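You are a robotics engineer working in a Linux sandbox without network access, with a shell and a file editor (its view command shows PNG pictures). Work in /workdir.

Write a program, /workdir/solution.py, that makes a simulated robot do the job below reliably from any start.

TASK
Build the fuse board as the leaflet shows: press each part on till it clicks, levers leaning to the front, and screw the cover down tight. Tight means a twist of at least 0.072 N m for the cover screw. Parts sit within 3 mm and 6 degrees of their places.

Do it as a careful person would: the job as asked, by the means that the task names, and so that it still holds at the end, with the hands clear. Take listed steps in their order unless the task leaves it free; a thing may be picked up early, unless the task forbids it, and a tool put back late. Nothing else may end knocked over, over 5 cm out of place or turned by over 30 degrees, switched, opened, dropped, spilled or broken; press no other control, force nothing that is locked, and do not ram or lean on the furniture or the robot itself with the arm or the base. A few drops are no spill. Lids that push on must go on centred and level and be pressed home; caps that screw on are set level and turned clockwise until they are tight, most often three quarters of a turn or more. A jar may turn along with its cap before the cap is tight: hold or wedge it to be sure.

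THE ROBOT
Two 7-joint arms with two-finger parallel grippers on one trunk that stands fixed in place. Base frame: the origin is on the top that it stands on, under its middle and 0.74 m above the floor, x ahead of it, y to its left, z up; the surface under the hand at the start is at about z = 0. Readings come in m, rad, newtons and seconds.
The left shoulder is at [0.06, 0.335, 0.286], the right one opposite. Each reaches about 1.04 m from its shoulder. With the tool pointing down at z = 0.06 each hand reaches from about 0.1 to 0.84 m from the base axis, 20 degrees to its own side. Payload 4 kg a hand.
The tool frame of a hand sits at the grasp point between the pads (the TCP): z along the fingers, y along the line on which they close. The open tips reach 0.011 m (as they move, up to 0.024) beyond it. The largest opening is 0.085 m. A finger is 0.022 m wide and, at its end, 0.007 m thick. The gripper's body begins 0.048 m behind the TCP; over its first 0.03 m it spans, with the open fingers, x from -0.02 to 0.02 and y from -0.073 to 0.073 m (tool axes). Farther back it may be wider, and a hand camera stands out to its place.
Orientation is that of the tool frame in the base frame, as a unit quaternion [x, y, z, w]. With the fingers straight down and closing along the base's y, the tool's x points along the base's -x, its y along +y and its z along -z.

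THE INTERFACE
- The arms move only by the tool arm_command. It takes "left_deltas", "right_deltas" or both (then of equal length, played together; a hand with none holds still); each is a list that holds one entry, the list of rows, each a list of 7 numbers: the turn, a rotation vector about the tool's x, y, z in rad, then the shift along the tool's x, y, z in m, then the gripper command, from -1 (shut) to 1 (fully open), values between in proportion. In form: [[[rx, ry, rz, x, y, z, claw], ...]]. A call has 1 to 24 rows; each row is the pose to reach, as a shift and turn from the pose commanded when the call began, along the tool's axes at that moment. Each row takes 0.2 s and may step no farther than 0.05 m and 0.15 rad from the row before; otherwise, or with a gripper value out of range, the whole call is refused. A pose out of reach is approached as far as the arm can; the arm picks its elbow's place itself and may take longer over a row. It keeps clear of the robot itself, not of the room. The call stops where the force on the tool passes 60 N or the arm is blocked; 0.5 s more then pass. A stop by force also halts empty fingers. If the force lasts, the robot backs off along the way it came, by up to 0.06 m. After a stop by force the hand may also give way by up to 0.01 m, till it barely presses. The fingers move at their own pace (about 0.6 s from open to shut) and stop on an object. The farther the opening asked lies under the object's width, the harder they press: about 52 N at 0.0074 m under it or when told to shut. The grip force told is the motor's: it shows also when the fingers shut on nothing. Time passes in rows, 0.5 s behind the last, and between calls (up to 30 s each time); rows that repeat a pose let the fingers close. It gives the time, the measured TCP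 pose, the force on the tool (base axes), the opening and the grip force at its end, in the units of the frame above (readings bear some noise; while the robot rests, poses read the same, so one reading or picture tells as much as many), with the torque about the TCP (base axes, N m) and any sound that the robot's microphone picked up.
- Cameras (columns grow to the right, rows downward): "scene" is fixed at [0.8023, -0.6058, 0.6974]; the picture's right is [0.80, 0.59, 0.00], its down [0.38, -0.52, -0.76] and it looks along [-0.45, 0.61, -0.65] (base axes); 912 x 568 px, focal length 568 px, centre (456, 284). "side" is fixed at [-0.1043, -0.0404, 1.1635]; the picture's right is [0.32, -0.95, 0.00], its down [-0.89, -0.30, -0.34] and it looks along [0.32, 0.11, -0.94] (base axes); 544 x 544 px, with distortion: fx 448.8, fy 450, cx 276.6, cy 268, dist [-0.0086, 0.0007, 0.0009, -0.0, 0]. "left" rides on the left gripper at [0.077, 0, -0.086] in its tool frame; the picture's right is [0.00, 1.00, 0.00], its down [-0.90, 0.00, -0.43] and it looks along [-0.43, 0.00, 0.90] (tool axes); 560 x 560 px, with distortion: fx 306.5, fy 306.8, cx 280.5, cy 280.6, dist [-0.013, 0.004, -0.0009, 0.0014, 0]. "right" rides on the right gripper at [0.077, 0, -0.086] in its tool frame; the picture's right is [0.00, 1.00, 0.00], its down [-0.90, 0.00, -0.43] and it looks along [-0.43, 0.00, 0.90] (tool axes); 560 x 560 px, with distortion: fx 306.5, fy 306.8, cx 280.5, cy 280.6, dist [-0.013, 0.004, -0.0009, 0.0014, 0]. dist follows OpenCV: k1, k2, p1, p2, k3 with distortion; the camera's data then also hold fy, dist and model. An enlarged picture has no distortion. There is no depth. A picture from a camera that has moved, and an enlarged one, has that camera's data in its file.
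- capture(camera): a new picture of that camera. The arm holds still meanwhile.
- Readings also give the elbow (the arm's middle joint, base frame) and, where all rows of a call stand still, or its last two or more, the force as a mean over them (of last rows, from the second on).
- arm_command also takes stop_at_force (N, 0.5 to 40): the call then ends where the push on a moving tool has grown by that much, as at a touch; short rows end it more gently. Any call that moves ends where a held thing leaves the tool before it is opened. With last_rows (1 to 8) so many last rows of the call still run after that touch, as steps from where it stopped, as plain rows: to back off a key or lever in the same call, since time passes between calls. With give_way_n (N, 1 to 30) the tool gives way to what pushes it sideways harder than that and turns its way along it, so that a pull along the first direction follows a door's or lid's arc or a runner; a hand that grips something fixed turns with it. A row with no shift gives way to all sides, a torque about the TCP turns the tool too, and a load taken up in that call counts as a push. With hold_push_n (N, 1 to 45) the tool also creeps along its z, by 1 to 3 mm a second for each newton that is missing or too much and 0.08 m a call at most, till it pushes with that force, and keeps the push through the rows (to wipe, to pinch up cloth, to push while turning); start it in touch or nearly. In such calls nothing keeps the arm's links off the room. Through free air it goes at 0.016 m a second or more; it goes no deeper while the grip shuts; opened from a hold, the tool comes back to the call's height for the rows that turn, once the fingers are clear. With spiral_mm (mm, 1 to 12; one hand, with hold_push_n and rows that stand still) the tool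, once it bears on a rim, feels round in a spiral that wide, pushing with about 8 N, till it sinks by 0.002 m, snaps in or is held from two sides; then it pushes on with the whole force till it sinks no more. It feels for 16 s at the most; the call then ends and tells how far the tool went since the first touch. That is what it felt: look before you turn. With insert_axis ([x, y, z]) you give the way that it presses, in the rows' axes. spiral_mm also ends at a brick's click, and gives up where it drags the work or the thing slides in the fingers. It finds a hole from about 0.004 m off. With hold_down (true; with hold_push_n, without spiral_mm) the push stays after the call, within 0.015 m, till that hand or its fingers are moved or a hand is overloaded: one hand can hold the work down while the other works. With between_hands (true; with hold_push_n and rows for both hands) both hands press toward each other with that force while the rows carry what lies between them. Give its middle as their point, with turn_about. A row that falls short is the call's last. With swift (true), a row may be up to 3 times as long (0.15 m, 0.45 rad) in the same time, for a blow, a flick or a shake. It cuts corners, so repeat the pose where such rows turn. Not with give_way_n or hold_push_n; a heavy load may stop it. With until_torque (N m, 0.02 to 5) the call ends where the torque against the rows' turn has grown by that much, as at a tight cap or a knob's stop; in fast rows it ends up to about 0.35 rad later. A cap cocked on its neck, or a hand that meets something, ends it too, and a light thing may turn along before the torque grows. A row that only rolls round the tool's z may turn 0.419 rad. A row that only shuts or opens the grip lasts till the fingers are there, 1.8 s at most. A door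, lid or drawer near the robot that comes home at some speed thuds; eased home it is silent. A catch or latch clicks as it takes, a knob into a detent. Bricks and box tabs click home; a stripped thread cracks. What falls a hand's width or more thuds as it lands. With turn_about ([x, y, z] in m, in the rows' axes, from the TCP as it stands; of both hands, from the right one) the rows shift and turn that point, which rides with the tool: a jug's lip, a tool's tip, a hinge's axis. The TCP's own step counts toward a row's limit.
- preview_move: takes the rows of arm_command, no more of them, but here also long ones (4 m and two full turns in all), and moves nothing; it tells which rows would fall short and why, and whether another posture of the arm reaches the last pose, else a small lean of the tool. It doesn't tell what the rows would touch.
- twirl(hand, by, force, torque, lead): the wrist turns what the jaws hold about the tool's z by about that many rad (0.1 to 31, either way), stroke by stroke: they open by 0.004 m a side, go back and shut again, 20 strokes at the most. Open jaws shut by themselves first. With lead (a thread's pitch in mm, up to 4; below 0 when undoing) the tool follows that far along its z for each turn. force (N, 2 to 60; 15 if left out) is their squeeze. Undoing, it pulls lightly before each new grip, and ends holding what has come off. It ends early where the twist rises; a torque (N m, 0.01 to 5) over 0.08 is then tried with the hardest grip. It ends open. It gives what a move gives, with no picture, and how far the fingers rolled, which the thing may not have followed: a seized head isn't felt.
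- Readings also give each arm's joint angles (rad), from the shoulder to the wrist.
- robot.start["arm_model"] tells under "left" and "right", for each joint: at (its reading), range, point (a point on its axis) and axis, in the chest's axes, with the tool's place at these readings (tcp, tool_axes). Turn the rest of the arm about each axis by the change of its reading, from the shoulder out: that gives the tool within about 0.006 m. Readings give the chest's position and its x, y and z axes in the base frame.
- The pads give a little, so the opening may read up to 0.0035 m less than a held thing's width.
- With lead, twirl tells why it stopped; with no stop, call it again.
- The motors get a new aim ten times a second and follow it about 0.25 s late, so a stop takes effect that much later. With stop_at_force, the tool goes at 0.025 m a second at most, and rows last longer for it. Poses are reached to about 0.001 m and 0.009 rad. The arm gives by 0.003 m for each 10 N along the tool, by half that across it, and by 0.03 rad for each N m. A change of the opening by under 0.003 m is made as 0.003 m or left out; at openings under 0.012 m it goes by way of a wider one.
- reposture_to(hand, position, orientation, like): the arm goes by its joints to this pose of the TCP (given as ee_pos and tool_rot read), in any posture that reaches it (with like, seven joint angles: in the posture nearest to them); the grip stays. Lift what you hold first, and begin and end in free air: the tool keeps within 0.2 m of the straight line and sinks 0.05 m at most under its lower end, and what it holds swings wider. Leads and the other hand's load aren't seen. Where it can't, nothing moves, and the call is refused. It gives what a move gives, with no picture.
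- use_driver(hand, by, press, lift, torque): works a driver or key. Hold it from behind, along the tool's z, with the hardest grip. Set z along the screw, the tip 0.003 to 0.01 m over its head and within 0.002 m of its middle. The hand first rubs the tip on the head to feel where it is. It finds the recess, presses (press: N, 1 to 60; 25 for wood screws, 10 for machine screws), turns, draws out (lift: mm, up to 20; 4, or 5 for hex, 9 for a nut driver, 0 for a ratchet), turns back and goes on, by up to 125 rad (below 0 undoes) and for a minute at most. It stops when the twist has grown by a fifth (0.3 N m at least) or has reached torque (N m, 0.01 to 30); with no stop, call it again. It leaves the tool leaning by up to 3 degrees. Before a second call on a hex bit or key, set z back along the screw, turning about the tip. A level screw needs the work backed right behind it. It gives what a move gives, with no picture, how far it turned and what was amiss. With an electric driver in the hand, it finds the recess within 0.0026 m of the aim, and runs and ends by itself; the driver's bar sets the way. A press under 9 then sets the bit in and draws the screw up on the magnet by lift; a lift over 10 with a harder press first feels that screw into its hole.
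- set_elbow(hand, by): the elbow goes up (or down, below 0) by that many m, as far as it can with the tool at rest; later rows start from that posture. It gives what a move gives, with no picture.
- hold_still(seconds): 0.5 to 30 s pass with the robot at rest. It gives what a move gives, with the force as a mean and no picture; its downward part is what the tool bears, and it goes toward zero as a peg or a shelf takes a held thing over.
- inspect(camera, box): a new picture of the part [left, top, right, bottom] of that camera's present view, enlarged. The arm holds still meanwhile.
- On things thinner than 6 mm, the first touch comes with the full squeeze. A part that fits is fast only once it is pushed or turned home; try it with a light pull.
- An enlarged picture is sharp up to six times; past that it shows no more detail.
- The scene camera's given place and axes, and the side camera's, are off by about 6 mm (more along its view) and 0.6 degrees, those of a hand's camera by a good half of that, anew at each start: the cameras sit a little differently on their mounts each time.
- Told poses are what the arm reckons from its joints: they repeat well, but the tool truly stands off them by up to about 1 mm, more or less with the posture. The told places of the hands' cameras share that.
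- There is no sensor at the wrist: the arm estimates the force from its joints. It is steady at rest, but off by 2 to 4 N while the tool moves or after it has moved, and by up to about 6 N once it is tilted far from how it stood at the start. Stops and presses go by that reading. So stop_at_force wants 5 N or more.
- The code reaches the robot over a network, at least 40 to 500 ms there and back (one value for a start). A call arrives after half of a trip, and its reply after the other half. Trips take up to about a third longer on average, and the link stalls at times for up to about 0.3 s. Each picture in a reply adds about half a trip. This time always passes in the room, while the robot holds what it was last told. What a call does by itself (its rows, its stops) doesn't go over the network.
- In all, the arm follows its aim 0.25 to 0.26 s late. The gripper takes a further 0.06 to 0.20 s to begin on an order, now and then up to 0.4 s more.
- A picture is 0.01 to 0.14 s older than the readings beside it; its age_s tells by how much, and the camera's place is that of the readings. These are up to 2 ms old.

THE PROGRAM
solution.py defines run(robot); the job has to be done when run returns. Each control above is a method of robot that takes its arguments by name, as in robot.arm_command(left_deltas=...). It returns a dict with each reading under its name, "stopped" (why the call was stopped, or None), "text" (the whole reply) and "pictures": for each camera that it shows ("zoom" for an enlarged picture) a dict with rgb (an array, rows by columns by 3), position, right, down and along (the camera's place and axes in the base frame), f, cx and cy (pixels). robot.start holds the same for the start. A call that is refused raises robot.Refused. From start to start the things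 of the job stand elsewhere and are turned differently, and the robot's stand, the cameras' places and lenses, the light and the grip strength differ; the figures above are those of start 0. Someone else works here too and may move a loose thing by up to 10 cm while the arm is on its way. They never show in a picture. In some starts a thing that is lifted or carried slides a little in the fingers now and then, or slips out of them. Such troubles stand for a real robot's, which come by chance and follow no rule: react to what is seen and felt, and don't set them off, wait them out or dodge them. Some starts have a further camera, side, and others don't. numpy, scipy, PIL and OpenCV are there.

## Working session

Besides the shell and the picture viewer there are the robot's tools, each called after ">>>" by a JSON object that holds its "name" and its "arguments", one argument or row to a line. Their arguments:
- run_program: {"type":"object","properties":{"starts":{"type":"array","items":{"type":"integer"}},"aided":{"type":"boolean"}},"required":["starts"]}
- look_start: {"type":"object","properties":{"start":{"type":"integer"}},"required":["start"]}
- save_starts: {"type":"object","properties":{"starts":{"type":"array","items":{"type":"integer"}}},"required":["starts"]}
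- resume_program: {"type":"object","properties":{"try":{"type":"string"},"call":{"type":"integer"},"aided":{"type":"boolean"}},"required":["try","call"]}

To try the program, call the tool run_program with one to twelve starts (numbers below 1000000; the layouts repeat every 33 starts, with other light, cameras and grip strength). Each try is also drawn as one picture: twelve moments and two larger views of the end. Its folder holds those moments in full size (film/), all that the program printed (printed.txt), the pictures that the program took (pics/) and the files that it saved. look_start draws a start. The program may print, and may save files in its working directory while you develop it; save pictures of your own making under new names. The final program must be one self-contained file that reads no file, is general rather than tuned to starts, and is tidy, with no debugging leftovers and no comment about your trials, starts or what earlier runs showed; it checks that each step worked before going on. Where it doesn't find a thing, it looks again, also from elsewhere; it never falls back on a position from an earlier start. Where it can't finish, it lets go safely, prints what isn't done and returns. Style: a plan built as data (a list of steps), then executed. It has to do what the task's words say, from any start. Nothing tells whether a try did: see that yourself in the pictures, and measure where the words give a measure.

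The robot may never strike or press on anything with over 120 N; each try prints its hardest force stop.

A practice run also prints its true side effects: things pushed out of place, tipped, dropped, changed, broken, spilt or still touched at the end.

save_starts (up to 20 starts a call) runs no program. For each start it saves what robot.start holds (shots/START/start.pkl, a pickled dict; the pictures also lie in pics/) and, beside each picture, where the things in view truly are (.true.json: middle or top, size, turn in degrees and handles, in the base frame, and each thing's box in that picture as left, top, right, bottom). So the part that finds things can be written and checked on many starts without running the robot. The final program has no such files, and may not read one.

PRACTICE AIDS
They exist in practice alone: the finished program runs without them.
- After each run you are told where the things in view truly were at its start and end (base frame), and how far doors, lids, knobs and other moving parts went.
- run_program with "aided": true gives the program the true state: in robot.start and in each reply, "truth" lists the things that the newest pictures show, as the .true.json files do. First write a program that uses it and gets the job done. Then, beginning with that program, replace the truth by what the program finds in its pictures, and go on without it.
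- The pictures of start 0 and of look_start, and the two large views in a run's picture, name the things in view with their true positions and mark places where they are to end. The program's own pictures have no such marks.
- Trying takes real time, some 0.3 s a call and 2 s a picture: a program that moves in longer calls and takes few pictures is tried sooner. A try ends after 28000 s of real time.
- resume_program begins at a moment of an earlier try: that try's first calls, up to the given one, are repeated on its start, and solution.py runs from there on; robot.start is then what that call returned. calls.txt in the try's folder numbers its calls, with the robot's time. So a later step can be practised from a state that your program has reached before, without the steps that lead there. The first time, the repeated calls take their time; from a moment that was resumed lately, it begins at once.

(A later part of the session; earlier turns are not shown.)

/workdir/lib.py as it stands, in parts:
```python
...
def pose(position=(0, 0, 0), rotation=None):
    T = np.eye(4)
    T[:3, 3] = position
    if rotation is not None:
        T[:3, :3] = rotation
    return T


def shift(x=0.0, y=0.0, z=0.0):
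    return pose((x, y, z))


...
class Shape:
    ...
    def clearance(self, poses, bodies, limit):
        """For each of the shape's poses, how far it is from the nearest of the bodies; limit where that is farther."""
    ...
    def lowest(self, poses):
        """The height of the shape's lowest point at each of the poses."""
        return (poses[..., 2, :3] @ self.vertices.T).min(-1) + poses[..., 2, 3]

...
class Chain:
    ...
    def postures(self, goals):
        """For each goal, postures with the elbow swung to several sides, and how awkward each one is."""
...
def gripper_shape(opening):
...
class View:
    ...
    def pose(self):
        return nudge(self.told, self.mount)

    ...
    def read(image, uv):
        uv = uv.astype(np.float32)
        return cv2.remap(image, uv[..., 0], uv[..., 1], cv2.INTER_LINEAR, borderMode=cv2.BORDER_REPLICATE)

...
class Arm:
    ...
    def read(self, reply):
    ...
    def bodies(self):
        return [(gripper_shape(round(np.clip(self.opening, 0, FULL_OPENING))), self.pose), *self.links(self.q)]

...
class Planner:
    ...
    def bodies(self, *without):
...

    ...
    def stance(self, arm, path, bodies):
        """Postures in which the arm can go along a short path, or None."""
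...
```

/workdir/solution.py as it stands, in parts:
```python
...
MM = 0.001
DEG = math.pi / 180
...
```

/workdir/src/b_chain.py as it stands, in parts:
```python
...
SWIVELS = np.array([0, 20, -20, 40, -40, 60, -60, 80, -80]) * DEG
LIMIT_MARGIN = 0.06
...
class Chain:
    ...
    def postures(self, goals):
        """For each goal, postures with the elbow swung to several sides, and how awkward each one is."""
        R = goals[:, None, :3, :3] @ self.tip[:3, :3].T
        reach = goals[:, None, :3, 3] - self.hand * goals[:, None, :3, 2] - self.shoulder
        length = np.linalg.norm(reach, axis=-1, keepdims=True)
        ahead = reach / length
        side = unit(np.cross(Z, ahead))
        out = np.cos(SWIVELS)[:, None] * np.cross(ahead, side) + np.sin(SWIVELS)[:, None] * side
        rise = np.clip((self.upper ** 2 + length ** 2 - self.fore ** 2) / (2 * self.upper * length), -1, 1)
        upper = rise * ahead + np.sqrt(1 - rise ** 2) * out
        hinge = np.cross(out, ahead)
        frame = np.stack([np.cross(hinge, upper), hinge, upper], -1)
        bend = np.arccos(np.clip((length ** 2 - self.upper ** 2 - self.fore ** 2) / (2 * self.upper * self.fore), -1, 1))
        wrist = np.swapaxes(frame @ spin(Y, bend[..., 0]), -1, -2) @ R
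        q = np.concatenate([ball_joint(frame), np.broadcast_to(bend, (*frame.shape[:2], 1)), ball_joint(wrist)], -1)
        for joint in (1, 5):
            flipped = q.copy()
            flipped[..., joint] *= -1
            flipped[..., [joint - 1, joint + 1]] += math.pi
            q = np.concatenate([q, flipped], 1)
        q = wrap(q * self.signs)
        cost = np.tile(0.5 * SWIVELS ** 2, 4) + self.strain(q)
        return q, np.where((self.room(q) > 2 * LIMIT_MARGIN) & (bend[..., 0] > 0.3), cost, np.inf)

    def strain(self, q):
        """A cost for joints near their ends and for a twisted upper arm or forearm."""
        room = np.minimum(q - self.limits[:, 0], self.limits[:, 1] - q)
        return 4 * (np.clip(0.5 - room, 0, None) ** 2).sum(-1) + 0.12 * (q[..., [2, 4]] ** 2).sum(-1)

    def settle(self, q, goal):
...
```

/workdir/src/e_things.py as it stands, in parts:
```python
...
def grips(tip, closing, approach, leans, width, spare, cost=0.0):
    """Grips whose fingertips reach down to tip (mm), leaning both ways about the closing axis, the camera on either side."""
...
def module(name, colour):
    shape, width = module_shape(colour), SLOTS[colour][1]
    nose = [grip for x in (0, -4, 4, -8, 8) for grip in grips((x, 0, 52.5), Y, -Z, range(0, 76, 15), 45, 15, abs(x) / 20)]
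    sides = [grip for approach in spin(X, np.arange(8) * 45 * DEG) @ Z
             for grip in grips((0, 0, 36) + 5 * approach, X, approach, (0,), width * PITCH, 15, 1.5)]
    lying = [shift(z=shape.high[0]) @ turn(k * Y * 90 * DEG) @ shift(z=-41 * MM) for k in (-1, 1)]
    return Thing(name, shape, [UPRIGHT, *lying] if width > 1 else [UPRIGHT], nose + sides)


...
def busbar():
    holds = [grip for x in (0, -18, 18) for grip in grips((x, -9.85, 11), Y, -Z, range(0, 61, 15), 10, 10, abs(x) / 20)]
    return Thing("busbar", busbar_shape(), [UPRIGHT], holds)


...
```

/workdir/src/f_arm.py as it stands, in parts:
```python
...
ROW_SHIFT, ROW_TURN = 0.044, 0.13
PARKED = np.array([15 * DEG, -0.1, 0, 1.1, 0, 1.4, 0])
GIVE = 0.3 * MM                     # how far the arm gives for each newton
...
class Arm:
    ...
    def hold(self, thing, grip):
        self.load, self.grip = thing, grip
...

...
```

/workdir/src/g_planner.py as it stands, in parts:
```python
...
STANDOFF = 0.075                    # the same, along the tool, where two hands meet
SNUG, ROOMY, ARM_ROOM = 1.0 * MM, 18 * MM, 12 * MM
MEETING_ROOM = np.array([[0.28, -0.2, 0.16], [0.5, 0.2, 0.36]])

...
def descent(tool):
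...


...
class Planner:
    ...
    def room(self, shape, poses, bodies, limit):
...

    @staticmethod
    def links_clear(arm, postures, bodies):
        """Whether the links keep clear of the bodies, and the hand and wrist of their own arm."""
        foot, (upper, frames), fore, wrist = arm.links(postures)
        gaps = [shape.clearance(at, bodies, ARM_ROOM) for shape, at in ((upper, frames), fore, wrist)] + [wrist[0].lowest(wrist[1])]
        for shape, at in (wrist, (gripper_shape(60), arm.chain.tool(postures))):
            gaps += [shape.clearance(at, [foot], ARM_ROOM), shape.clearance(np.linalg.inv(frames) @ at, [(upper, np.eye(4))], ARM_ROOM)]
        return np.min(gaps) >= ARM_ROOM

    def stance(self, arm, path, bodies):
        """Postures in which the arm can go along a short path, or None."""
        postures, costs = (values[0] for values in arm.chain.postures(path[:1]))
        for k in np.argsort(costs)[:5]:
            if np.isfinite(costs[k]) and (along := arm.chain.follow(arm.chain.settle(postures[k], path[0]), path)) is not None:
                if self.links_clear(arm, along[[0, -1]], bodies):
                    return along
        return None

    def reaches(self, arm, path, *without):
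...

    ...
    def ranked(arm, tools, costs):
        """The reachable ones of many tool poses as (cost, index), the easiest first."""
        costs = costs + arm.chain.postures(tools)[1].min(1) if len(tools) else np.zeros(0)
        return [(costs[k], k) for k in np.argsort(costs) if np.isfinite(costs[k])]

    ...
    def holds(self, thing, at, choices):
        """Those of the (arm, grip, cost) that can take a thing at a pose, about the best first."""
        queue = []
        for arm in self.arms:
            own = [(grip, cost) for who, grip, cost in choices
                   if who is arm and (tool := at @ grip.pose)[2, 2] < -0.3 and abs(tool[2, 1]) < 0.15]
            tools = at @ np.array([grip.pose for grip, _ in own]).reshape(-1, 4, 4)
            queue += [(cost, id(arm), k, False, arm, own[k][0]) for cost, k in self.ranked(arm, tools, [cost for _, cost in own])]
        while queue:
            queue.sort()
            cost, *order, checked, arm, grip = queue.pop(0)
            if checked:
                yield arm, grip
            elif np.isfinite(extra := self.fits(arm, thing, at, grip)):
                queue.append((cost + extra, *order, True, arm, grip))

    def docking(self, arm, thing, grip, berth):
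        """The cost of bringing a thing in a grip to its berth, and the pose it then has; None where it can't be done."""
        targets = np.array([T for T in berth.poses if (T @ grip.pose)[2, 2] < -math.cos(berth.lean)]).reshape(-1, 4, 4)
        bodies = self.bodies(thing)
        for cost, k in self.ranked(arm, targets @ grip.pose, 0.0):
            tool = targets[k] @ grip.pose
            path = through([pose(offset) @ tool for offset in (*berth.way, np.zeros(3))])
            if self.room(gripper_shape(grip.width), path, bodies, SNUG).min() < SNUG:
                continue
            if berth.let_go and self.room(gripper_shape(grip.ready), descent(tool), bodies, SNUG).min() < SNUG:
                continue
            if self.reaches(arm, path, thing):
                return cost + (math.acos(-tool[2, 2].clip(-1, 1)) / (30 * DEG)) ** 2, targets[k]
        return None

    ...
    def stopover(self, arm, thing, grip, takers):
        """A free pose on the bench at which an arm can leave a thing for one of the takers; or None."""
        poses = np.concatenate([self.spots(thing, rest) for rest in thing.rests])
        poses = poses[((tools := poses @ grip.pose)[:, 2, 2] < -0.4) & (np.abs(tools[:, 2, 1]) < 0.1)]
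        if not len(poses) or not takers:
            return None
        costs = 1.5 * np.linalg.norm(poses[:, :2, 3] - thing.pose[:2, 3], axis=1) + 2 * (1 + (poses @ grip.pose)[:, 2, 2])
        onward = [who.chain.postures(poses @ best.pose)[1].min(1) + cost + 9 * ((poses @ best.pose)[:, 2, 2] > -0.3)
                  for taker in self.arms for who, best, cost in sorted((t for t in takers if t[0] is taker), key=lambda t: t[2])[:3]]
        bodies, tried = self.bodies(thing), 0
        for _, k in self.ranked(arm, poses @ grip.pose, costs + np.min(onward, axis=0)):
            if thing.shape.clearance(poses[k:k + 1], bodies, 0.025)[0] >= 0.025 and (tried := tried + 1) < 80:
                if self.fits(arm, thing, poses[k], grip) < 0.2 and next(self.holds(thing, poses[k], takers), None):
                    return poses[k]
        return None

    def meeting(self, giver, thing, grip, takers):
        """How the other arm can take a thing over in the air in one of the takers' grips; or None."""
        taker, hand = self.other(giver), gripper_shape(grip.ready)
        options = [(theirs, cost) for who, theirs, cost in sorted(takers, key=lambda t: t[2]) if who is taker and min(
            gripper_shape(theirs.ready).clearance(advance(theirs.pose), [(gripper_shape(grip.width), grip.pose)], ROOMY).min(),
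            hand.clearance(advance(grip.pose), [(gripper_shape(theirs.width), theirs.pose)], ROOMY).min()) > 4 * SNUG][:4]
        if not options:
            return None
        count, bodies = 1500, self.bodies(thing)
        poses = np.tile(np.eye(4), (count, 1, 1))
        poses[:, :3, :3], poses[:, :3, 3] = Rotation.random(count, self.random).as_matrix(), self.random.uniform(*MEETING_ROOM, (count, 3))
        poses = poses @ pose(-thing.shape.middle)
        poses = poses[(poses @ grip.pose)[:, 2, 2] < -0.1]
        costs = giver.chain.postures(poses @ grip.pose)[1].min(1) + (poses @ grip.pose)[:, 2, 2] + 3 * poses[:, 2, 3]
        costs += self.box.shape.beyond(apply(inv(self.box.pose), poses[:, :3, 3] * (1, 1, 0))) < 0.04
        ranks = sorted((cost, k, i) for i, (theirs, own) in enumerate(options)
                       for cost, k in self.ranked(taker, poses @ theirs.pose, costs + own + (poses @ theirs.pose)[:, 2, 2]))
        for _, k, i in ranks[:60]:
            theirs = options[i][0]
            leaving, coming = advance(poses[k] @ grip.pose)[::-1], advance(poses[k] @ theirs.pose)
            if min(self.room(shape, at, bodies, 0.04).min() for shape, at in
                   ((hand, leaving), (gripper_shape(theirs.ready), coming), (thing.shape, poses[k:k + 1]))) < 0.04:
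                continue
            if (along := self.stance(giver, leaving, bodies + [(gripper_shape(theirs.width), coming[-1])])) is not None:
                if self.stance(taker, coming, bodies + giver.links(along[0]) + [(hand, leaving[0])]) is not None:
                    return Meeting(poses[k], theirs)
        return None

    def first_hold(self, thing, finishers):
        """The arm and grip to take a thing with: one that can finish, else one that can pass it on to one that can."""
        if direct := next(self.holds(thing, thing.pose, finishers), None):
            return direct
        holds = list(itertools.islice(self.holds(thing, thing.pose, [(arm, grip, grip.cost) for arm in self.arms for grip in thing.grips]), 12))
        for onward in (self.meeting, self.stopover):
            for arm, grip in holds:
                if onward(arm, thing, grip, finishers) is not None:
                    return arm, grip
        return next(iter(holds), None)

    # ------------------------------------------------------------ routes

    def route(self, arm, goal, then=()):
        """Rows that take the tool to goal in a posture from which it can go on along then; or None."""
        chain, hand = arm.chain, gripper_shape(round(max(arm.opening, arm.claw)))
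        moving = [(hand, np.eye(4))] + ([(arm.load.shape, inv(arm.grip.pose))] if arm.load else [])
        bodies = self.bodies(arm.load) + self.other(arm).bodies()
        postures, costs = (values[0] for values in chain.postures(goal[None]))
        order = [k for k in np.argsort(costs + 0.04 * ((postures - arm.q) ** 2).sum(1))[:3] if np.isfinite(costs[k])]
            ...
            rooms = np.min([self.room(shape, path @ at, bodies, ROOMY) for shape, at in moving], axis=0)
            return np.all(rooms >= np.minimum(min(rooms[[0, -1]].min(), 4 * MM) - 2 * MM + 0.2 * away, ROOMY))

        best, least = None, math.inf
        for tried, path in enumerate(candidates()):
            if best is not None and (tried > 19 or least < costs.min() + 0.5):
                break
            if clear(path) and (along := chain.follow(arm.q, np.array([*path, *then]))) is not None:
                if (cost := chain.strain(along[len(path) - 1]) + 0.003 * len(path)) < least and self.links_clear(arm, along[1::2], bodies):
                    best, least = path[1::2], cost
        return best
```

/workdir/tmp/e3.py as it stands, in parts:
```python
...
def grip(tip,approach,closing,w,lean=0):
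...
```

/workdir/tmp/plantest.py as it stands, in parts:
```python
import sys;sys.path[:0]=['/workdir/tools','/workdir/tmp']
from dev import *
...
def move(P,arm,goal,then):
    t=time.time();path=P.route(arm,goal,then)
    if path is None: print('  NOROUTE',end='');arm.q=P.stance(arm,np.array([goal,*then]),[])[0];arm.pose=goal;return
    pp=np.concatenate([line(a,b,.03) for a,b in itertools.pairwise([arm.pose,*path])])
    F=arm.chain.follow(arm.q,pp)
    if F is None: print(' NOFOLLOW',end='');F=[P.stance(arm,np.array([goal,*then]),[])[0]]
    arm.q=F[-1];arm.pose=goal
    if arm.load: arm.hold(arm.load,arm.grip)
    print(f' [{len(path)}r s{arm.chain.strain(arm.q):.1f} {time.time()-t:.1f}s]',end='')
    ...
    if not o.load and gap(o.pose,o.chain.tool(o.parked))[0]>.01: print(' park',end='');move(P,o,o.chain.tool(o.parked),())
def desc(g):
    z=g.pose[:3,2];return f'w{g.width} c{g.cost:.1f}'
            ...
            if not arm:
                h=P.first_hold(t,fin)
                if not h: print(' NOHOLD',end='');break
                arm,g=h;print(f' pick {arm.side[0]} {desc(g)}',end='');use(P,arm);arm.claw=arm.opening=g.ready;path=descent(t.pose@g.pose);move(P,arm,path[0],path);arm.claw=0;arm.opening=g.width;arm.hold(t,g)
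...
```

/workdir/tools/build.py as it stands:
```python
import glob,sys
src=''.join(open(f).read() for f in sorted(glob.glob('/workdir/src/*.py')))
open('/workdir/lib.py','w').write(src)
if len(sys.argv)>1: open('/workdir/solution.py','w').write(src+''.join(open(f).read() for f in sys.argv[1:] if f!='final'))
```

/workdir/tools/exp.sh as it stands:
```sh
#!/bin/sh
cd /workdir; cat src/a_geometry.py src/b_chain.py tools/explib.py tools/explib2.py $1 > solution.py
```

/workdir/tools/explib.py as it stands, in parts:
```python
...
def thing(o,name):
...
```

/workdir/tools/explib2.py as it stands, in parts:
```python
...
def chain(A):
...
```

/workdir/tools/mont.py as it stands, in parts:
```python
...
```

```bash
cd /workdir; python - <<'E'
p='src/g_planner.py';s=open(p).read()
s=s.replace("if berth.let_go and self.room(gripper_shape(grip.ready), descent","if berth.let_go and self.room(gripper_shape(grip.width + SLACK), descent")
s=s.replace("MEETING_ROOM =","SLACK = 7                           # mm by which the fingers open to let go in a tight place\nMEETING_ROOM =")
open(p,'w').write(s)
E
(python tmp/plantest.py 0 1 2 4 6 10 13 > tmp/o1 2>&1 & python tmp/plantest.py 14 16 17 19 22 27 30 31 > tmp/o2 2>&1; wait); cat tmp/o1 tmp/o2 | grep -v "^ \(surge\|purple\|blue bre\|grey\|yellow\|green br\|blank\).*c0.[0-4]\( park \[[^]]*\]\)\? \[[^]]*s0.[^]]*\] \[[^]]*s0.[^]]*\] =" | sed 's/ park \[[^]]*\]//g; s/ \[[0-9]*r s0\.[0-9] 0\.[0-9]s\]//g'
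```

```text
START 0
 green te fin60 1.6s pick r w25 c0.2 MEET [ 0.32 -0.12  0.2 ] =3.5s
 blue ter fin60 1.1s pick l w25 c0.0 MEET [0.47 0.15 0.21] =2.6s
 main iso fin90 1.9s pick r w45 c2.2 STOP [ 0.43 -0.29] pick r w45 c0.4 =5.0s
 earth le fin50 1.2s pick r w45 c0.4 STOP [ 0.5  -0.08] pick r w45 c0.0 =4.2s
 busbar fin36 0.8s pick l w10 c0.1 STOP [0.15 0.02] pick r w10 c0.0 =6.0s
 fuse boa fin14 0.3s pick l w56 c0.0 =1.1s
 total 29
START 1
 green te fin60 1.0s pick r w25 c0.0 MEET [ 0.33 -0.12  0.2 ] =2.7s
 blue ter fin60 1.0s pick r w25 c0.0 MEET [ 0.46 -0.19  0.25] =2.3s
 main iso fin100 2.0s pick l w45 c2.2 STOP [ 0.46 -0.23] pick l w45 c0.4 =8.3s
 earth le fin62 1.5s pick r w45 c0.4 =2.2s
 grey bre fin22 1.1s pick l w45 c0.2  NOROUTE =3.8s
 busbar fin48 1.0s pick r w10 c0.0 =1.4s
 fuse boa fin18 0.3s pick l w56 c0.0 =0.7s
 total 29
START 2
 green te fin60 0.9s pick r w25 c0.0 MEET [ 0.46 -0.13  0.2 ] =2.1s
 blue ter fin60 0.9s pick r w25 c0.0 MEET [0.37 0.17 0.24] =1.8s
 main iso fin90 1.6s pick l w45 c0.4  NOROUTE  NOROUTE =8.6s
 earth le fin68 1.5s pick r w45 c0.4 =2.0s
 purple b fin24 0.9s pick l w45 c0.2  NOROUTE =3.3s
 grey bre fin24 1.0s pick l w45 c0.5 =1.2s
 yellow b fin24 1.0s pick l w45 c0.5 =1.2s
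 busbar fin50 1.0s pick r w10 c0.0 =1.5s
 fuse boa fin20 0.4s pick l w56 c0.0 =0.8s
 total 27
START 4
 green te fin60 0.9s pick l w25 c0.0 MEET [ 0.42 -0.13  0.16] =1.8s
 blue ter fin60 1.0s pick r w25 c0.0 MEET [ 0.32 -0.04  0.2 ] =2.0s
 main iso fin90 1.6s pick l w45 c2.2 STOP [ 0.46 -0.11] pick r w45 c0.4 =6.4s
 earth le fin50 1.1s NOHOLD =1.6s
 yellow b fin16 0.8s pick l w45 c0.2  NOROUTE =3.3s
 busbar fin36 0.8s pick l w10 c0.4 =1.5s
 fuse boa fin14 0.3s pick l w56 c0.0 =0.8s
 total 23
START 6
 green te fin60 0.8s pick l w25 c0.2 MEET [ 0.4  -0.19  0.24]  NOROUTE =4.6s
 blue ter fin60 0.9s pick r w25 c0.0 MEET [ 0.39 -0.13  0.21] =2.2s
 main iso fin100 1.7s NOHOLD =2.0s
 earth le fin62 1.3s pick r w45 c0.4 =1.6s
 purple b fin22 0.8s pick l w45 c0.2 park NOFOLLOW =1.5s
 busbar fin48 1.0s pick r w10 c0.4 =1.6s
 fuse boa fin18 0.3s pick l w56 c0.0 =0.7s
 total 21
START 10
 green te fin60 0.9s pick r w25 c0.0 MEET [ 0.32 -0.08  0.21] =1.8s
 blue ter fin60 0.9s pick r w25 c0.0 MEET [0.43 0.1  0.19] =1.9s
 main iso fin90 1.5s pick l w45 c1.8 STOP [ 0.5  -0.19] pick r w45 c0.0 =6.1s
 earth le fin56 1.1s pick r w45 c0.4 =1.6s
 grey bre fin14 0.7s pick l w45 c0.5 =1.0s
 green br fin14 0.7s pick r w45 c0.5 =0.9s
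 busbar fin40 0.8s pick l w10 c1.3 MEET [ 0.47 -0.12  0.17] [30r s0.9 1.0s] =5.5s
 fuse boa fin16 0.3s pick l w56 c0.0 =0.6s
 total 27
START 13
 green te fin60 0.8s pick l w25 c0.0 MEET [ 0.36 -0.16  0.17] =1.6s
 blue ter fin60 0.9s pick l w25 c0.0 MEET [ 0.39 -0.16  0.17] =2.5s
 main iso fin74 1.3s pick r w45 c0.4  NOROUTE [39r s0.8 3.2s] =6.9s
 earth le fin42 0.9s pick r w45 c0.0 =1.0s
 grey bre fin10 0.5s pick l w45 c0.8 [37r s0.0 1.0s] =1.8s
 busbar fin24 0.5s pick l w10 c1.3 =1.0s
 fuse boa fin12 0.2s pick l w56 c0.1 =0.5s
 total 23
START 14
 green te fin60 1.4s pick l w25 c0.0 MEET [ 0.36 -0.16  0.17] =3.1s
 blue ter fin60 1.1s pick l w25 c0.0 MEET [ 0.39 -0.16  0.17] =2.3s
 main iso fin90 2.0s pick l w45 c0.4  NOROUTE  NOROUTE =7.7s
 earth le fin50 1.2s pick l w45 c1.4 STOP [0.15 0.2 ] pick r w45 c0.0 =5.5s
 busbar fin36 0.9s pick l w10 c0.1 =1.4s
 fuse boa fin14 0.3s pick l w56 c0.0 =0.7s
 total 30
START 16
 green te fin58 1.0s pick r w25 c0.0 MEET [0.35 0.14 0.16] =2.7s
 blue ter fin60 1.1s pick l w25 c0.0 MEET [0.47 0.15 0.21] =2.3s
 main iso fin90 1.9s pick l w45 c1.4 STOP [0.43 0.2 ] pick r w45 c0.0 =6.6s
 earth le fin56 1.3s pick r w45 c0.0 =2.0s
 blank mo fin8 0.8s pick r w45 c0.5 =1.1s
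 busbar fin40 1.0s NOHOLD =1.0s
 fuse boa fin16 0.3s pick r w56 c0.4 =0.8s
 total 23
START 17
 green te fin60 1.0s pick l w25 c0.0 MEET [ 0.36 -0.16  0.17] =2.5s
 blue ter fin60 1.0s pick r w25 c0.0 [53r s0.0 1.7s] MEET [0.43 0.19 0.2 ] [33r s0.7 1.0s] =4.9s
 main iso fin90 1.6s NOHOLD =1.6s
 earth le fin56 1.3s pick l w45 c0.4  NOROUTE  NOROUTE =9.4s
 grey bre fin14 0.7s pick l w45 c0.5 =1.0s
 blank mo fin14 0.7s pick r w45 c0.5 =0.9s
 busbar fin40 0.9s pick l w10 c1.3 MEET [ 0.43 -0.06  0.17] =4.6s
 fuse boa fin16 0.3s pick l w56 c0.0 =0.7s
 total 38
START 19
 green te fin60 0.9s pick l w25 c0.0 MEET [ 0.42 -0.13  0.16] =1.8s
 blue ter fin60 0.9s pick l w25 c0.0 MEET [ 0.44 -0.16  0.18] [48r s0.1 1.1s] =3.8s
 main iso fin90 1.5s NOHOLD =1.8s
 earth le fin50 1.1s pick r w45 c0.4 STOP [ 0.46 -0.01] pick r w45 c0.0 =4.1s
 busbar fin36 0.8s pick l w10 c0.4 =1.4s
 fuse boa fin14 0.2s pick l w56 c0.0 =0.5s
 total 20
START 22
 green te fin60 0.9s pick l w25 c0.0 MEET [0.5  0.2  0.17] =2.4s
 blue ter fin60 0.9s pick l w25 c0.0 MEET [ 0.36 -0.01  0.17] =3.2s
 main iso fin90 1.6s pick l w45 c2.2 STOP [ 0.26 -0.15] pick l w45 c0.4 [75r s0.4 1.6s] =8.2s
 earth le fin56 1.1s pick l w45 c2.2 DEADEND =10.9s
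 blank mo fin8 0.6s pick r w45 c0.5 =0.8s
 busbar fin40 0.8s pick r w10 c2.3 MEET [0.43 0.15 0.22] =1.6s
 fuse boa fin16 0.3s pick r w56 c0.8 STOP [ 0.29 -0.05]  NOROUTE pick l w56 c0.0 =7.6s
 total 40
START 27
 green te fin60 0.8s pick l w25 c0.0 MEET [ 0.42 -0.13  0.16] =2.4s
 blue ter fin60 0.9s pick l w25 c0.0 MEET [ 0.39 -0.16  0.17] =1.9s
 main iso fin90 1.5s NOHOLD =1.8s
 earth le fin52 1.1s NOHOLD =1.3s
 green br fin12 0.6s pick l w45 c0.8 =0.9s
 busbar fin36 0.8s pick r w10 c0.0 [69r s0.2 1.2s] =2.0s
 fuse boa fin14 0.3s pick l w56 c0.0 [36r s0.1 1.0s] =1.4s
 total 17
START 30
 green te fin60 0.8s pick l w25 c0.0 MEET [ 0.42 -0.13  0.16] =2.6s
 blue ter fin60 0.9s pick l w25 c0.0 MEET [ 0.39 -0.16  0.17] =2.1s
 main iso fin74 1.3s pick l w45 c2.2 STOP [ 0.5  -0.04] pick r w45 c0.4  NOROUTE =8.4s
 earth le fin42 0.8s pick r w45 c0.4 STOP [ 0.4  -0.19] pick r w45 c0.0 =2.1s
 grey bre fin10 0.5s pick l w45 c0.8 =0.8s
 busbar fin24 0.5s pick l w10 c1.3 =1.0s
 fuse boa fin12 0.2s pick l w56 c0.1 =0.5s
 total 25
START 31
 green te fin60 0.8s pick l w25 c0.0 MEET [ 0.42 -0.13  0.16] =2.2s
 blue ter fin60 0.9s pick r w25 c0.2 MEET [ 0.37 -0.18  0.16] =2.0s
 main iso fin76 1.3s pick r w45 c2.5 STOP [0.12 0.13] pick r w45 c0.4  NOROUTE  NOROUTE =11.3s
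 earth le fin42 0.9s pick r w45 c0.4 STOP [ 0.43 -0.19] pick r w45 c0.0 =2.7s
 busbar fin26 0.5s pick l w10 c1.3 =1.2s
 fuse boa fin12 0.2s pick l w56 c0.1 =0.5s
 total 29
```

```bash
cd /workdir; cat > tmp/pt2.py <<'E'
import sys;sys.path[:0]=['/workdir/tools','/workdir/tmp']
import plantest as pt,runpy
from dev import *
src=open('tmp/plantest.py').read().replace("if path is None: print('  NOROUTE',end='')","if path is None: print('\\n  NOROUTE',arm.side,'from',arm.pose[:3,3],arm.q,'to',goal[:3,3],goal[:3,2],'stance',P.stance(arm,np.array([goal,*then]),P.bodies(arm.load))[0],'best',(lambda Q,C:(Q[0,C[0].argmin()],C.min()))(*arm.chain.postures(goal[None])))")
exec(src)
E
(python tmp/pt2.py 1 2 4 6 13 > tmp/o1 2>&1 & python tmp/pt2.py 14 17 22 30 31 > tmp/o2 2>&1; wait); cat tmp/o1 tmp/o2 | grep "NOROUTE\|START\|Error"
```

```text
START 1
  NOROUTE left from [ 0.13 -0.23  0.13] [ 1.01  0.97 -0.96  1.27  0.78  1.28 -0.24] to [0.31 0.13 0.18] [ 0.  0. -1.] stance [ 0.69  0.21  0.    2.1  -0.    0.83  0.89] best (array([ 0.69,  0.21,  0.  ,  2.1 , -0.  ,  0.83,  0.88]), np.float64(0.019206087301366356))
START 2
  NOROUTE left from [ 0.38 -0.08  0.13] [ 0.89  0.83 -0.2   1.21  0.29  1.35  0.43] to [ 0.06 -0.14  0.08] [ 0.83  0.24 -0.5 ] stance [ 2.35  1.25  0.74  1.22  0.15  1.45 -2.17] best (array([ 2.02,  1.15,  0.  ,  1.2 ,  0.7 ,  1.63, -2.58]), np.float64(0.09407428223826199))
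  NOROUTE left from [ 0.06 -0.14  0.08] [ 2.01  1.15  0.    1.2   0.7   1.63 -2.58] to [ 0.31 -0.1   0.18] [-0.    0.5  -0.87] stance [1.17 0.92 0.   0.97 0.2  1.74 0.39] best (array([1.17, 0.92, 0.  , 0.97, 0.2 , 1.74, 0.39]), np.float64(0.16857042830598623))
  NOROUTE left from [ 0.19 -0.32  0.13] [ 1.29  1.02 -0.25  0.77  0.22  1.37  0.34] to [ 0.31 -0.01  0.18] [ 0.  0. -1.] stance [ 0.94  0.41  0.    1.8  -0.    0.93  0.63] best (array([0.94, 0.41, 0.  , 1.8 , 0.  , 0.93, 0.63]), np.float64(1.4291318852514986e-10))
START 4
  NOROUTE left from [ 0.14 -0.25  0.13] [ 1.14  0.89 -0.61  1.19  0.5   1.21  0.01] to [0.31 0.24 0.18] [ 0.  0. -1.] stance [ 0.33  0.09  0.    2.26 -0.    0.8   1.24] best (array([ 0.33,  0.09,  0.  ,  2.26, -0.  ,  0.8 ,  1.24]), np.float64(0.20815585148109778))
START 6
  NOROUTE left from [ 0.11 -0.25  0.09] [ 1.13  1.19 -0.78  0.81  0.45  1.55  2.21] to [ 0.37 -0.19  0.27] [ 0.4  -0.72 -0.57] stance [ 0.99  0.35 -0.01  2.08  0.21 -0.26 -1.8 ] best (array([ 1.  ,  0.35,  0.  ,  2.08,  0.2 , -0.26, -1.8 ]), np.float64(0.014193058406648196))
START 13
  NOROUTE right from [0.33 0.19 0.13] [ 1.41  1.06  0.78  0.87 -0.5   1.61  0.73] to [ 0.43 -0.01  0.08] [ 0.22  0.84 -0.5 ] stance [-0.12  0.96 -0.43  2.29  1.   -0.77  0.27] best (array([ 0.2 ,  0.89,  0.  ,  2.31,  1.09, -1.07,  0.05]), np.float64(0.44481190913495094))
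  NOROUTE left from [ 0.1  -0.18  0.13] [ 1.66  0.64  0.29  1.55 -0.21  0.98  0.32] to [0.26 0.02 0.13] [ 0.  0. -1.] stance [1.01 0.38 0.   2.03 0.   0.74 0.57] best (array([ 1.01,  0.38,  0.  ,  2.03, -0.  ,  0.74,  0.56]), np.float64(8.686306808108052e-10))
START 14
  NOROUTE left from [0.48 0.44 0.65] [ 1.34 -0.34  0.88  1.12  0.69  1.55 -0.43] to [ 0.09 -0.2   0.08] [ 0.83  0.24 -0.5 ] stance [ 2.31  1.41  1.06  1.02 -0.11  1.51 -1.92] best (array([ 2.08,  1.25,  0.37,  0.99,  0.48,  1.57, -2.3 ]), np.float64(0.10945808894933891))
  NOROUTE left from [ 0.09 -0.2   0.08] [ 2.08  1.24  0.37  1.    0.49  1.57 -2.29] to [0.31 0.1  0.18] [-0.    0.5  -0.87] stance [1.   0.54 0.   1.73 0.28 1.33 0.44] best (array([1.  , 0.54, 0.  , 1.73, 0.28, 1.33, 0.44]), np.float64(0.00952046996568575))
START 17
  NOROUTE left from [0.48 0.44 0.65] [ 0.99 -0.23  0.82  1.12  0.42  1.45 -0.27] to [ 0.   -0.11  0.08] [ 0.83  0.24 -0.5 ] stance [ 2.3   1.17  0.38  1.21  0.37  1.57 -2.44] best (array([ 2.3 ,  1.18,  0.38,  1.2 ,  0.37,  1.57, -2.44]), np.float64(0.09752057932528652))
  NOROUTE left from [ 0.   -0.11  0.08] [ 2.3   1.17  0.38  1.21  0.37  1.57 -2.44] to [0.26 0.1  0.18] [-0.    0.5  -0.87] stance [1.09 0.49 0.   1.83 0.24 1.31 0.36] best (array([1.09, 0.49, 0.  , 1.83, 0.24, 1.31, 0.36]), np.float64(0.006876673940163115))
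  NOROUTE left from [ 0.11 -0.    0.12] [ 1.21  0.38 -0.28  2.14  0.17  0.64  1.03] to [ 0.4  -0.08  0.12] [ 0.  0. -1.] stance [ 0.89  0.71 -0.    1.46  0.    0.96 -2.46] best (array([ 0.89,  0.71,  0.  ,  1.46,  0.  ,  0.96, -2.46]), np.float64(4.58430222201941e-11))
START 22
  NOROUTE right from [ 0.93 -0.09  0.12] [ 0.28  1.33 -0.61  0.51  1.26  0.87 -1.02] to [ 0.3  -0.04  0.12] [-0.   -0.71 -0.71] stance [ 1.37  0.92  0.44  1.43  0.07  1.52 -2.56] best (array([ 1.37,  0.93,  0.44,  1.42,  0.07,  1.52, -2.57]), np.float64(0.08498007232412397))
START 30
  NOROUTE right from [ 0.48 -0.44  0.65] [ 1.19 -0.28  0.87  1.12  0.56  1.5  -0.35] to [0.43 0.   0.08] [ 0.75 -0.43 -0.5 ] stance [ 1.02  1.04 -0.41  1.7  -1.8  -1.48  0.38] best (array([ 1.53,  1.03,  0.41,  1.71,  0.86,  0.95, -2.48]), np.float64(0.16976161352854047))
START 31
  NOROUTE right from [0.05 0.13 0.09] [ 1.17  0.91 -1.    1.74  1.05  1.24  0.56] to [0.04 0.13 0.08] [ 0.87  0.   -0.5 ] stance [ 2.36  1.07  0.4   1.53  0.57  1.23 -2.43] best (array([ 2.13,  1.04,  0.  ,  1.52,  0.84,  1.41, -2.65]), np.float64(0.11831288600519446))
  NOROUTE right from [0.04 0.13 0.08] [ 2.13  1.04  0.    1.52  0.84  1.41 -2.64] to [0.26 0.15 0.18] [ 0.    0.5  -0.87] stance [ 1.02  0.4  -0.    1.99 -0.74  0.39 -1.96] best (array([ 1.03,  0.4 ,  0.  ,  1.98, -0.74,  0.39, -1.96]), np.float64(0.06501204999948469))
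```

```bash
cd /workdir; python - <<'E'
p='src/b_chain.py';s=open(p).read()
s=s.replace('''        cost = np.tile(0.5 * SWIVELS ** 2, 4) + self.strain(q)
        return q, np.where((self.room(q) > 2 * LIMIT_MARGIN) & (bend[..., 0] > 0.3), cost, np.inf)

    def strain(self, q):
        """A cost for joints near their ends and for a twisted upper arm or forearm."""
        room = np.minimum(q - self.limits[:, 0], self.limits[:, 1] - q)
        return 4 * (np.clip(0.5 - room, 0, None) ** 2).sum(-1) + 0.12 * (q[..., [2, 4]] ** 2).sum(-1)
''','''        return q, np.where((self.room(q) > 2 * LIMIT_MARGIN) & (bend[..., 0] > 0.3), self.strain(q), np.inf)

    def strain(self, q):
        """A cost for joints near their ends, for a twisted upper arm or forearm, and for a long or sideways reach."""
        room = np.minimum(q - self.limits[:, 0], self.limits[:, 1] - q)
        return (4 * (np.clip(0.5 - room, 0, None) ** 2).sum(-1) + 0.4 * q[..., 2] ** 2 + 0.15 * q[..., 4] ** 2
                + 2 * np.clip(1 - q[..., 3], 0, None) ** 2 + np.clip(np.abs(q[..., 0]) - 0.9, 0, None) ** 2)
''')
open(p,'w').write(s)
p='src/f_arm.py';s=open(p).read()
s=s.replace("[15 * DEG, -0.1, 0, 1.1, 0, 1.4, 0]","[12 * DEG, 0.25, 0, 1.0, 0, 1.3, 0]")
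open(p,'w').write(s)
p='src/g_planner.py';s=open(p).read()
s=s.replace("SNUG, ROOMY, ARM_ROOM = 1.0 * MM, 18 * MM, 12 * MM","SNUG, ROOMY = 1.0 * MM, 18 * MM\nDETOUR = 1.5                        # what it costs to change the grip on the way")
s=s.replace("def links_clear(arm, postures, bodies):","def links_clear(arm, postures, bodies, room):")
a=s.index('        gaps = [shape.clearance(at, bodies, ARM_ROOM)');b=s.index('    def stance(')
s=s[:a]+s[a:b].replace('ARM_ROOM','room')+s[b:]
s=s.replace("self.links_clear(arm, along[[0, -1]], bodies):","self.links_clear(arm, along[[0, -1]], bodies, 20 * MM):")
s=s.replace("self.links_clear(arm, along[1::2], bodies):","self.links_clear(arm, along[1::2], bodies, 8 * MM):")
s=s.replace('''        costs = costs + arm.chain.postures(tools)[1].min(1) if len(tools) else np.zeros(0)''','''        costs = costs + arm.chain.postures(tools)[1].min(1) + 2.5 * (1 + tools[:, 2, 2]) if len(tools) else np.zeros(0)''')
s=s.replace("                yield arm, grip\n","                yield arm, grip, cost\n")
s=s.replace("return cost + (math.acos(-tool[2, 2].clip(-1, 1)) / (30 * DEG)) ** 2, targets[k]","return cost + 5 * (1 + tool[2, 2]), targets[k]")
s=s.replace("axis=1) + 2 * (1 + (poses @ grip.pose)[:, 2, 2])","axis=1)")
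s=s.replace("costs + own + (poses @ theirs.pose)[:, 2, 2]))","costs + own))").replace("+ (poses @ grip.pose)[:, 2, 2] + 3 * poses","+ 2.5 * (poses @ grip.pose)[:, 2, 2] + 3 * poses")
a=s.index('    def first_hold(');b=s.index('    # ------------------------------------------------------------ routes')
s=s[:a]+'''    def first_holds(self, thing, finishers):
        """Arms and grips to take a thing with, the best first: those that can finish, or pass it on to one that can."""
        direct = list(itertools.islice(self.holds(thing, thing.pose, finishers), 4))
        every = self.holds(thing, thing.pose, [(arm, grip, grip.cost + DETOUR) for arm in self.arms for grip in thing.grips])
        hopeless = []
        for arm, grip, cost in itertools.islice(every, 10):
            while direct and direct[0][2] < cost + DETOUR / 2:
                yield direct.pop(0)[:2]
            if self.meeting(arm, thing, grip, finishers) or self.stopover(arm, thing, grip, finishers) is not None:
                yield arm, grip
            else:
                hopeless.append((arm, grip))
        yield from [hold[:2] for hold in direct] + hopeless

'''+s[b:]
open(p,'w').write(s)
p='src/e_things.py';s=open(p).read()
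s=s.replace("range(0, 76, 15), 45, 15","range(0, 91, 15), 45, 15")
s=s.replace('''    lying = [shift(z=shape''','''    ends = [grip for y in (-35, 35) for k in (-1, 1) for grip in grips((k * (shape.high[0] / MM - 4), y, 25), Z, k * X, (0,), 50, 15, 2.5)]
    lying = [shift(z=shape''').replace("nose + sides)","nose + sides + ends)")
s=s.replace("grips((x, -9.85, 11), Y, -Z, range(0, 61, 15), 10","grips((x, -9.85, 11), Y, -Z, (0, 15, 30, 42, 53, 62), 10")
open(p,'w').write(s)
p='tmp/plantest.py';s=open(p).read()
s=s.replace("h=P.first_hold(t,fin)","h=next(P.first_holds(t,fin),None)")
s=s.replace("if not h: print(' NOHOLD',end='');break","if not h: print(' NOHOLD',end='');why(P,t);break")
s=s.replace("def desc(g):",'''def why(P,t):
    print()
    for g in t.grips:
        tool=t.pose@g.pose
        if tool[2,2]<-.3 and abs(tool[2,1])<.15 and g.cost<4:
            w=gripper_shape(g.ready);path=descent(tool)
            if gripper_shape(g.width).lowest(tool)<.001: continue
            c={o.name:round(w.clearance(path,[(o.bulk or o.shape,o.pose)],.003).min()*1e3) for o in P.things};c['fix']=round(w.clearance(path,P.fixtures,.003).min()*1e3)
            if os.environ.get('WHY'):print('     ',desc(g),np.round(tool[:3,2],2),{k:v for k,v in c.items() if v<3},[P.reaches(a,path,t) for a in P.arms])
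def desc(g):''')
open(p,'w').write(s)
E
cat > tmp/pall.sh <<'E'
(python tmp/plantest.py 0 1 2 4 6 10 13 > tmp/o1 2>&1 & python tmp/plantest.py 14 16 17 19 22 27 30 31 > tmp/o2 2>&1; wait); cat tmp/o1 tmp/o2 | sed 's/ park \[[^]]*\]//g; s/ \[[0-9]*r s[01]\.[0-9] [01]\.[0-9]s\]//g; s/ fin[0-9]* [0-9.]*s//' | grep -v "^ [a-z ]* pick . w[0-9]* c0.[0-9]\( MEET \[[^]]*\]\)\? =" | grep -v total
E
bash tmp/pall.sh
```

```text
START 0
 main iso pick r w50 c2.5 STOP [ 0.32 -0.29] pick r w45 c0.4 =3.1s
 earth le pick r w45 c0.8 STOP [ 0.46 -0.08] pick r w45 c0.0 =2.0s
 busbar pick l w10 c0.1 STOP [ 0.32 -0.05] pick r w10 c0.0 =3.3s
 fuse boa pick l w56 c0.0 [38r s0.4 2.0s] =2.4s
START 1
 main iso pick r w50 c2.5 STOP [ 0.5  -0.18] pick r w45 c0.4 =3.8s
 grey bre pick l w45 c0.5  NOROUTE =3.5s
START 2
 main iso pick l w45 c0.4  NOROUTE  NOROUTE =8.2s
 purple b pick l w45 c0.5  NOROUTE =3.3s
 yellow b pick l w45 c0.4 STOP [ 0.43 -0.36] pick r w45 c0.2 =2.0s
START 4
 main iso pick l w45 c2.2 STOP [ 0.41 -0.05] pick r w45 c0.4 =4.7s
 earth le pick l w50 c2.5 DEADEND =8.6s
 yellow b pick l w45 c0.1 STOP [ 0.36 -0.12] pick r w45 c0.2 =2.1s
START 6
 green te pick l w25 c0.2 MEET [ 0.36 -0.16  0.17]  NOROUTE =7.5s
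 main iso NOHOLD
 =2.4s
 yellow b pick l w45 c0.4 STOP [ 0.43 -0.29] pick r w45 c0.2 =2.4s
START 10
 green te pick r w25 c0.0 MEET [ 0.4  -0.03  0.27] [54r s0.1 2.0s] =4.1s
 main iso pick l w45 c2.2 STOP [ 0.43 -0.08] pick r w45 c0.4 =3.8s
 yellow b pick l w45 c0.0 STOP [ 0.29 -0.05]  NOROUTE pick r w45 c0.2 =4.6s
 busbar pick l w10 c0.7 STOP [ 0.32 -0.08] pick r w10 c0.0 =4.5s
START 13
 main iso pick l w45 c1.4 STOP [0.5  0.06] pick r w45 c0.0 =4.0s
 grey bre pick l w45 c0.0 STOP [0.29 0.02] pick r w45 c0.2 =3.4s
 yellow b pick l w45 c0.0 STOP [ 0.36 -0.08] pick r w45 c0.2 =1.7s
 busbar pick l w10 c0.1 STOP [0.29 0.02] pick r w10 c0.0 =2.4s
START 14
 main iso pick l w45 c0.4  NOROUTE  NOROUTE =6.1s
 earth le pick l w45 c1.4 STOP [ 0.57 -0.12] pick r w45 c0.0 =2.8s
 grey bre pick l w18 c1.5 STOP [ 0.26 -0.01] pick r w45 c0.2 =2.6s
 yellow b pick l w45 c0.2  NOROUTE =3.2s
START 16
 main iso pick l w45 c1.4 STOP [0.43 0.2 ] pick l w45 c0.0 =4.4s
 busbar NOHOLD
 =1.0s
START 17
 main iso pick l w50 c2.5 STOP [ 0.5  -0.18] pick r w45 c0.4 =3.8s
 earth le pick l w45 c0.4  NOROUTE  NOROUTE =7.6s
 blue bre pick l w18 c1.5 STOP [ 0.4  -0.08]  NOROUTE pick r w45 c0.2 =6.0s
 grey bre pick l w45 c0.0 STOP [ 0.36 -0.12] pick r w45 c0.2 =2.1s
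 yellow b pick l w45 c0.1 STOP [ 0.4  -0.19] pick r w45 c0.2 =2.0s
 busbar pick l w10 c0.4 [32r s2.3 1.0s] STOP [ 0.32 -0.08] pick r w10 c0.0 =4.7s
START 19
 main iso NOHOLD
 =2.1s
 earth le pick r w45 c0.4 STOP [ 0.46 -0.01] pick r w45 c0.0 =2.4s
START 22
 main iso pick l w50 c2.5 STOP [ 0.29 -0.27] pick r w45 c0.6 =9.4s
 earth le pick l w50 c2.5 DEADEND =19.4s
 busbar pick r w10 c2.4 MEET [0.48 0.18 0.21] =3.1s
 fuse boa pick r w56 c0.8 STOP [ 0.26 -0.01] [46r s0.4 2.5s] pick l w56 c0.0 =6.8s
START 27
 main iso pick r w50 c2.5 STOP [0.44 0.02] pick r w45 c0.4 =3.8s
 earth le pick r w50 c2.5 DEADEND =7.9s
 busbar pick r w10 c0.0  NOROUTE =4.7s
START 30
 main iso pick l w45 c2.2 STOP [ 0.46 -0.04] pick r w45 c0.4 =3.7s
 earth le pick r w45 c0.4 STOP [ 0.4  -0.19] pick r w45 c0.0 =3.7s
 grey bre pick l w45 c0.0 STOP [ 0.36 -0.12] pick r w45 c0.2 =2.7s
 yellow b pick l w45 c0.0 STOP [ 0.26 -0.01] pick r w45 c0.2 =2.6s
 green br pick l w45 c0.8 STOP [0.22 0.02] pick r w45 c0.2 =1.9s
 busbar pick l w10 c0.4 STOP [0.26 0.02] pick r w10 c0.0 =3.3s
START 31
 main iso pick r w50 c2.5 STOP [0.02 0.23] pick l w45 c0.8 =4.4s
 earth le pick r w45 c0.4 STOP [ 0.43 -0.19] pick r w45 c0.0 =2.4s
 grey bre pick l w45 c0.0 STOP [ 0.26 -0.01] pick r w45 c0.2 =2.4s
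 yellow b pick l w45 c0.0 STOP [ 0.32 -0.08] pick r w45 c0.2 =3.0s
 green br pick l w18 c1.5 STOP [ 0.26 -0.01] pick r w45 c0.2 =3.1s
 busbar pick l w10 c1.3 =1.8s
```

```bash
cd /workdir; WHY=1 python tmp/plantest.py 6 19 16 2>&1 | grep "^    \|NOHOLD\|START" | grep -v "c[23]\.[0-46-9]" | cut -c1-150 | head -70
```

```text
START 6
 main iso fin100 1.9s NOHOLD
      w45 c0.4 [ 0.83  0.24 -0.5 ] {'fix': -42} [False, False]
      w45 c0.8 [ 0.68  0.2  -0.71] {'blue breaker': 1, 'fix': -34} [False, False]
      w45 c0.8 [ 0.68  0.2  -0.71] {'blue breaker': 1, 'fix': -38} [False, False]
      w45 c1.4 [ 0.48  0.14 -0.87] {'blue breaker': -3, 'fix': -22} [False, False]
      w45 c1.4 [ 0.48  0.14 -0.87] {'blue breaker': -3, 'fix': -20} [False, False]
      w45 c0.6 [ 0.83  0.24 -0.5 ] {'fix': -42} [False, False]
      w45 c1.0 [ 0.68  0.2  -0.71] {'fix': -33} [False, False]
      w45 c1.0 [ 0.68  0.2  -0.71] {'fix': -35} [False, False]
      w45 c1.6 [ 0.48  0.14 -0.87] {'blue breaker': 1, 'fix': -21} [False, False]
      w45 c1.6 [ 0.48  0.14 -0.87] {'blue breaker': 1, 'fix': -21} [False, False]
      w45 c2.5 [ 0.25  0.07 -0.97] {'blue breaker': -1, 'main isolator': 2, 'fix': -21} [False, False]
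      w45 c2.5 [ 0.25  0.07 -0.97] {'blue breaker': -1, 'main isolator': 2, 'fix': -15} [False, False]
      w45 c0.8 [ 0.83  0.24 -0.5 ] {'fix': -42} [False, False]
      w45 c1.2 [ 0.68  0.2  -0.71] {'fix': -29} [False, False]
      w45 c1.2 [ 0.68  0.2  -0.71] {'fix': -34} [False, False]
      w45 c1.8 [ 0.48  0.14 -0.87] {'blue breaker': 2, 'fix': -21} [False, False]
      w45 c1.8 [ 0.48  0.14 -0.87] {'blue breaker': 2, 'fix': -21} [False, False]
      w50 c2.5 [-0. -0. -1.] {'blue breaker': 2, 'main isolator': 1} [True, True]
      w50 c2.5 [-0. -0. -1.] {'blue breaker': 2, 'main isolator': 1} [True, True]
      w50 c2.5 [-0. -0. -1.] {'main isolator': 1, 'fix': -8} [True, True]
      w50 c2.5 [-0. -0. -1.] {'main isolator': 1, 'fix': -8} [True, True]
START 19
 main iso fin90 1.6s NOHOLD
      w45 c0.4 [ 0.83  0.24 -0.5 ] {'fix': -41} [False, False]
      w45 c0.8 [ 0.68  0.2  -0.71] {'fix': -29} [False, False]
      w45 c0.8 [ 0.68  0.2  -0.71] {'fix': -35} [False, False]
      w45 c1.4 [ 0.48  0.14 -0.87] {'fix': -21} [False, False]
      w45 c1.4 [ 0.48  0.14 -0.87] {'fix': -20} [False, False]
      w45 c0.6 [ 0.83  0.24 -0.5 ] {'fix': -42} [False, False]
      w45 c1.0 [ 0.68  0.2  -0.71] {'fix': -27} [False, False]
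      w45 c1.0 [ 0.68  0.2  -0.71] {'fix': -34} [False, False]
      w45 c1.6 [ 0.48  0.14 -0.87] {'fix': -21} [False, False]
      w45 c1.6 [ 0.48  0.14 -0.87] {'fix': -20} [False, False]
      w45 c2.5 [ 0.25  0.07 -0.97] {'main isolator': 2, 'fix': -21} [False, False]
      w45 c2.5 [ 0.25  0.07 -0.97] {'main isolator': 2, 'fix': -15} [False, False]
      w45 c0.8 [ 0.83  0.24 -0.5 ] {'fix': -40} [False, False]
      w45 c1.2 [ 0.68  0.2  -0.71] {'fix': -25} [False, False]
      w45 c1.2 [ 0.68  0.2  -0.71] {'fix': -33} [False, False]
      w45 c1.8 [ 0.48  0.14 -0.87] {'fix': -21} [False, False]
      w45 c1.8 [ 0.48  0.14 -0.87] {'fix': -21} [False, False]
      w50 c2.5 [-0. -0. -1.] {'main isolator': 1, 'fix': 1} [True, True]
      w50 c2.5 [-0. -0. -1.] {'main isolator': 1, 'fix': 1} [True, True]
      w50 c2.5 [-0. -0. -1.] {'main isolator': 1, 'fix': -1} [True, True]
      w50 c2.5 [-0. -0. -1.] {'main isolator': 1, 'fix': -1} [True, True]
START 16
 busbar fin40 0.9s NOHOLD
      w10 c1.5 [ 0.88 -0.01 -0.47] {'busbar': 2, 'cover': -1} [True, True]
      w10 c1.1 [ 0.8  -0.01 -0.6 ] {'busbar': 2, 'cover': 0} [True, False]
      w10 c1.1 [ 0.8  -0.01 -0.6 ] {'busbar': 2, 'cover': 0} [True, False]
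      w10 c0.7 [ 0.67 -0.01 -0.74] {'cover': -1} [False, False]
      w10 c0.7 [ 0.67 -0.01 -0.74] {'cover': -1} [False, False]
      w10 c0.4 [ 0.5  -0.01 -0.87] {} [False, False]
      w10 c0.4 [ 0.5  -0.01 -0.87] {} [False, False]
      w10 c0.1 [ 0.26 -0.   -0.97] {'busbar': 2} [False, False]
      w10 c0.1 [ 0.26 -0.   -0.97] {'busbar': 2} [False, False]
      w10 c0.0 [ 0.  0. -1.] {'busbar': 2} [False, False]
      w10 c0.0 [ 0.  0. -1.] {'busbar': 2} [False, False]
      w10 c0.1 [-0.26  0.   -0.97] {'busbar': 2} [False, False]
      w10 c0.1 [-0.26  0.   -0.97] {'busbar': 2} [False, False]
      w10 c0.4 [-0.5   0.01 -0.87] {} [False, False]
      w10 c0.4 [-0.5   0.01 -0.87] {} [False, False]
      w10 c0.7 [-0.67  0.01 -0.74] {'cover': -1} [False, False]
      w10 c0.7 [-0.67  0.01 -0.74] {'cover': -1} [False, False]
      w10 c1.1 [-0.8   0.01 -0.6 ] {'busbar': 2, 'cover': -4} [False, False]
      w10 c1.1 [-0.8   0.01 -0.6 ] {'busbar': 2, 'cover': -4} [False, False]
      w10 c1.5 [-0.88  0.01 -0.47] {'busbar': 2, 'cover': -9} [False, False]
      w10 c1.6 [ 0.67 -0.01 -0.74] {'cover': -1} [False, False]
      w10 c1.6 [ 0.67 -0.01 -0.74] {'cover': -1} [False, False]
```

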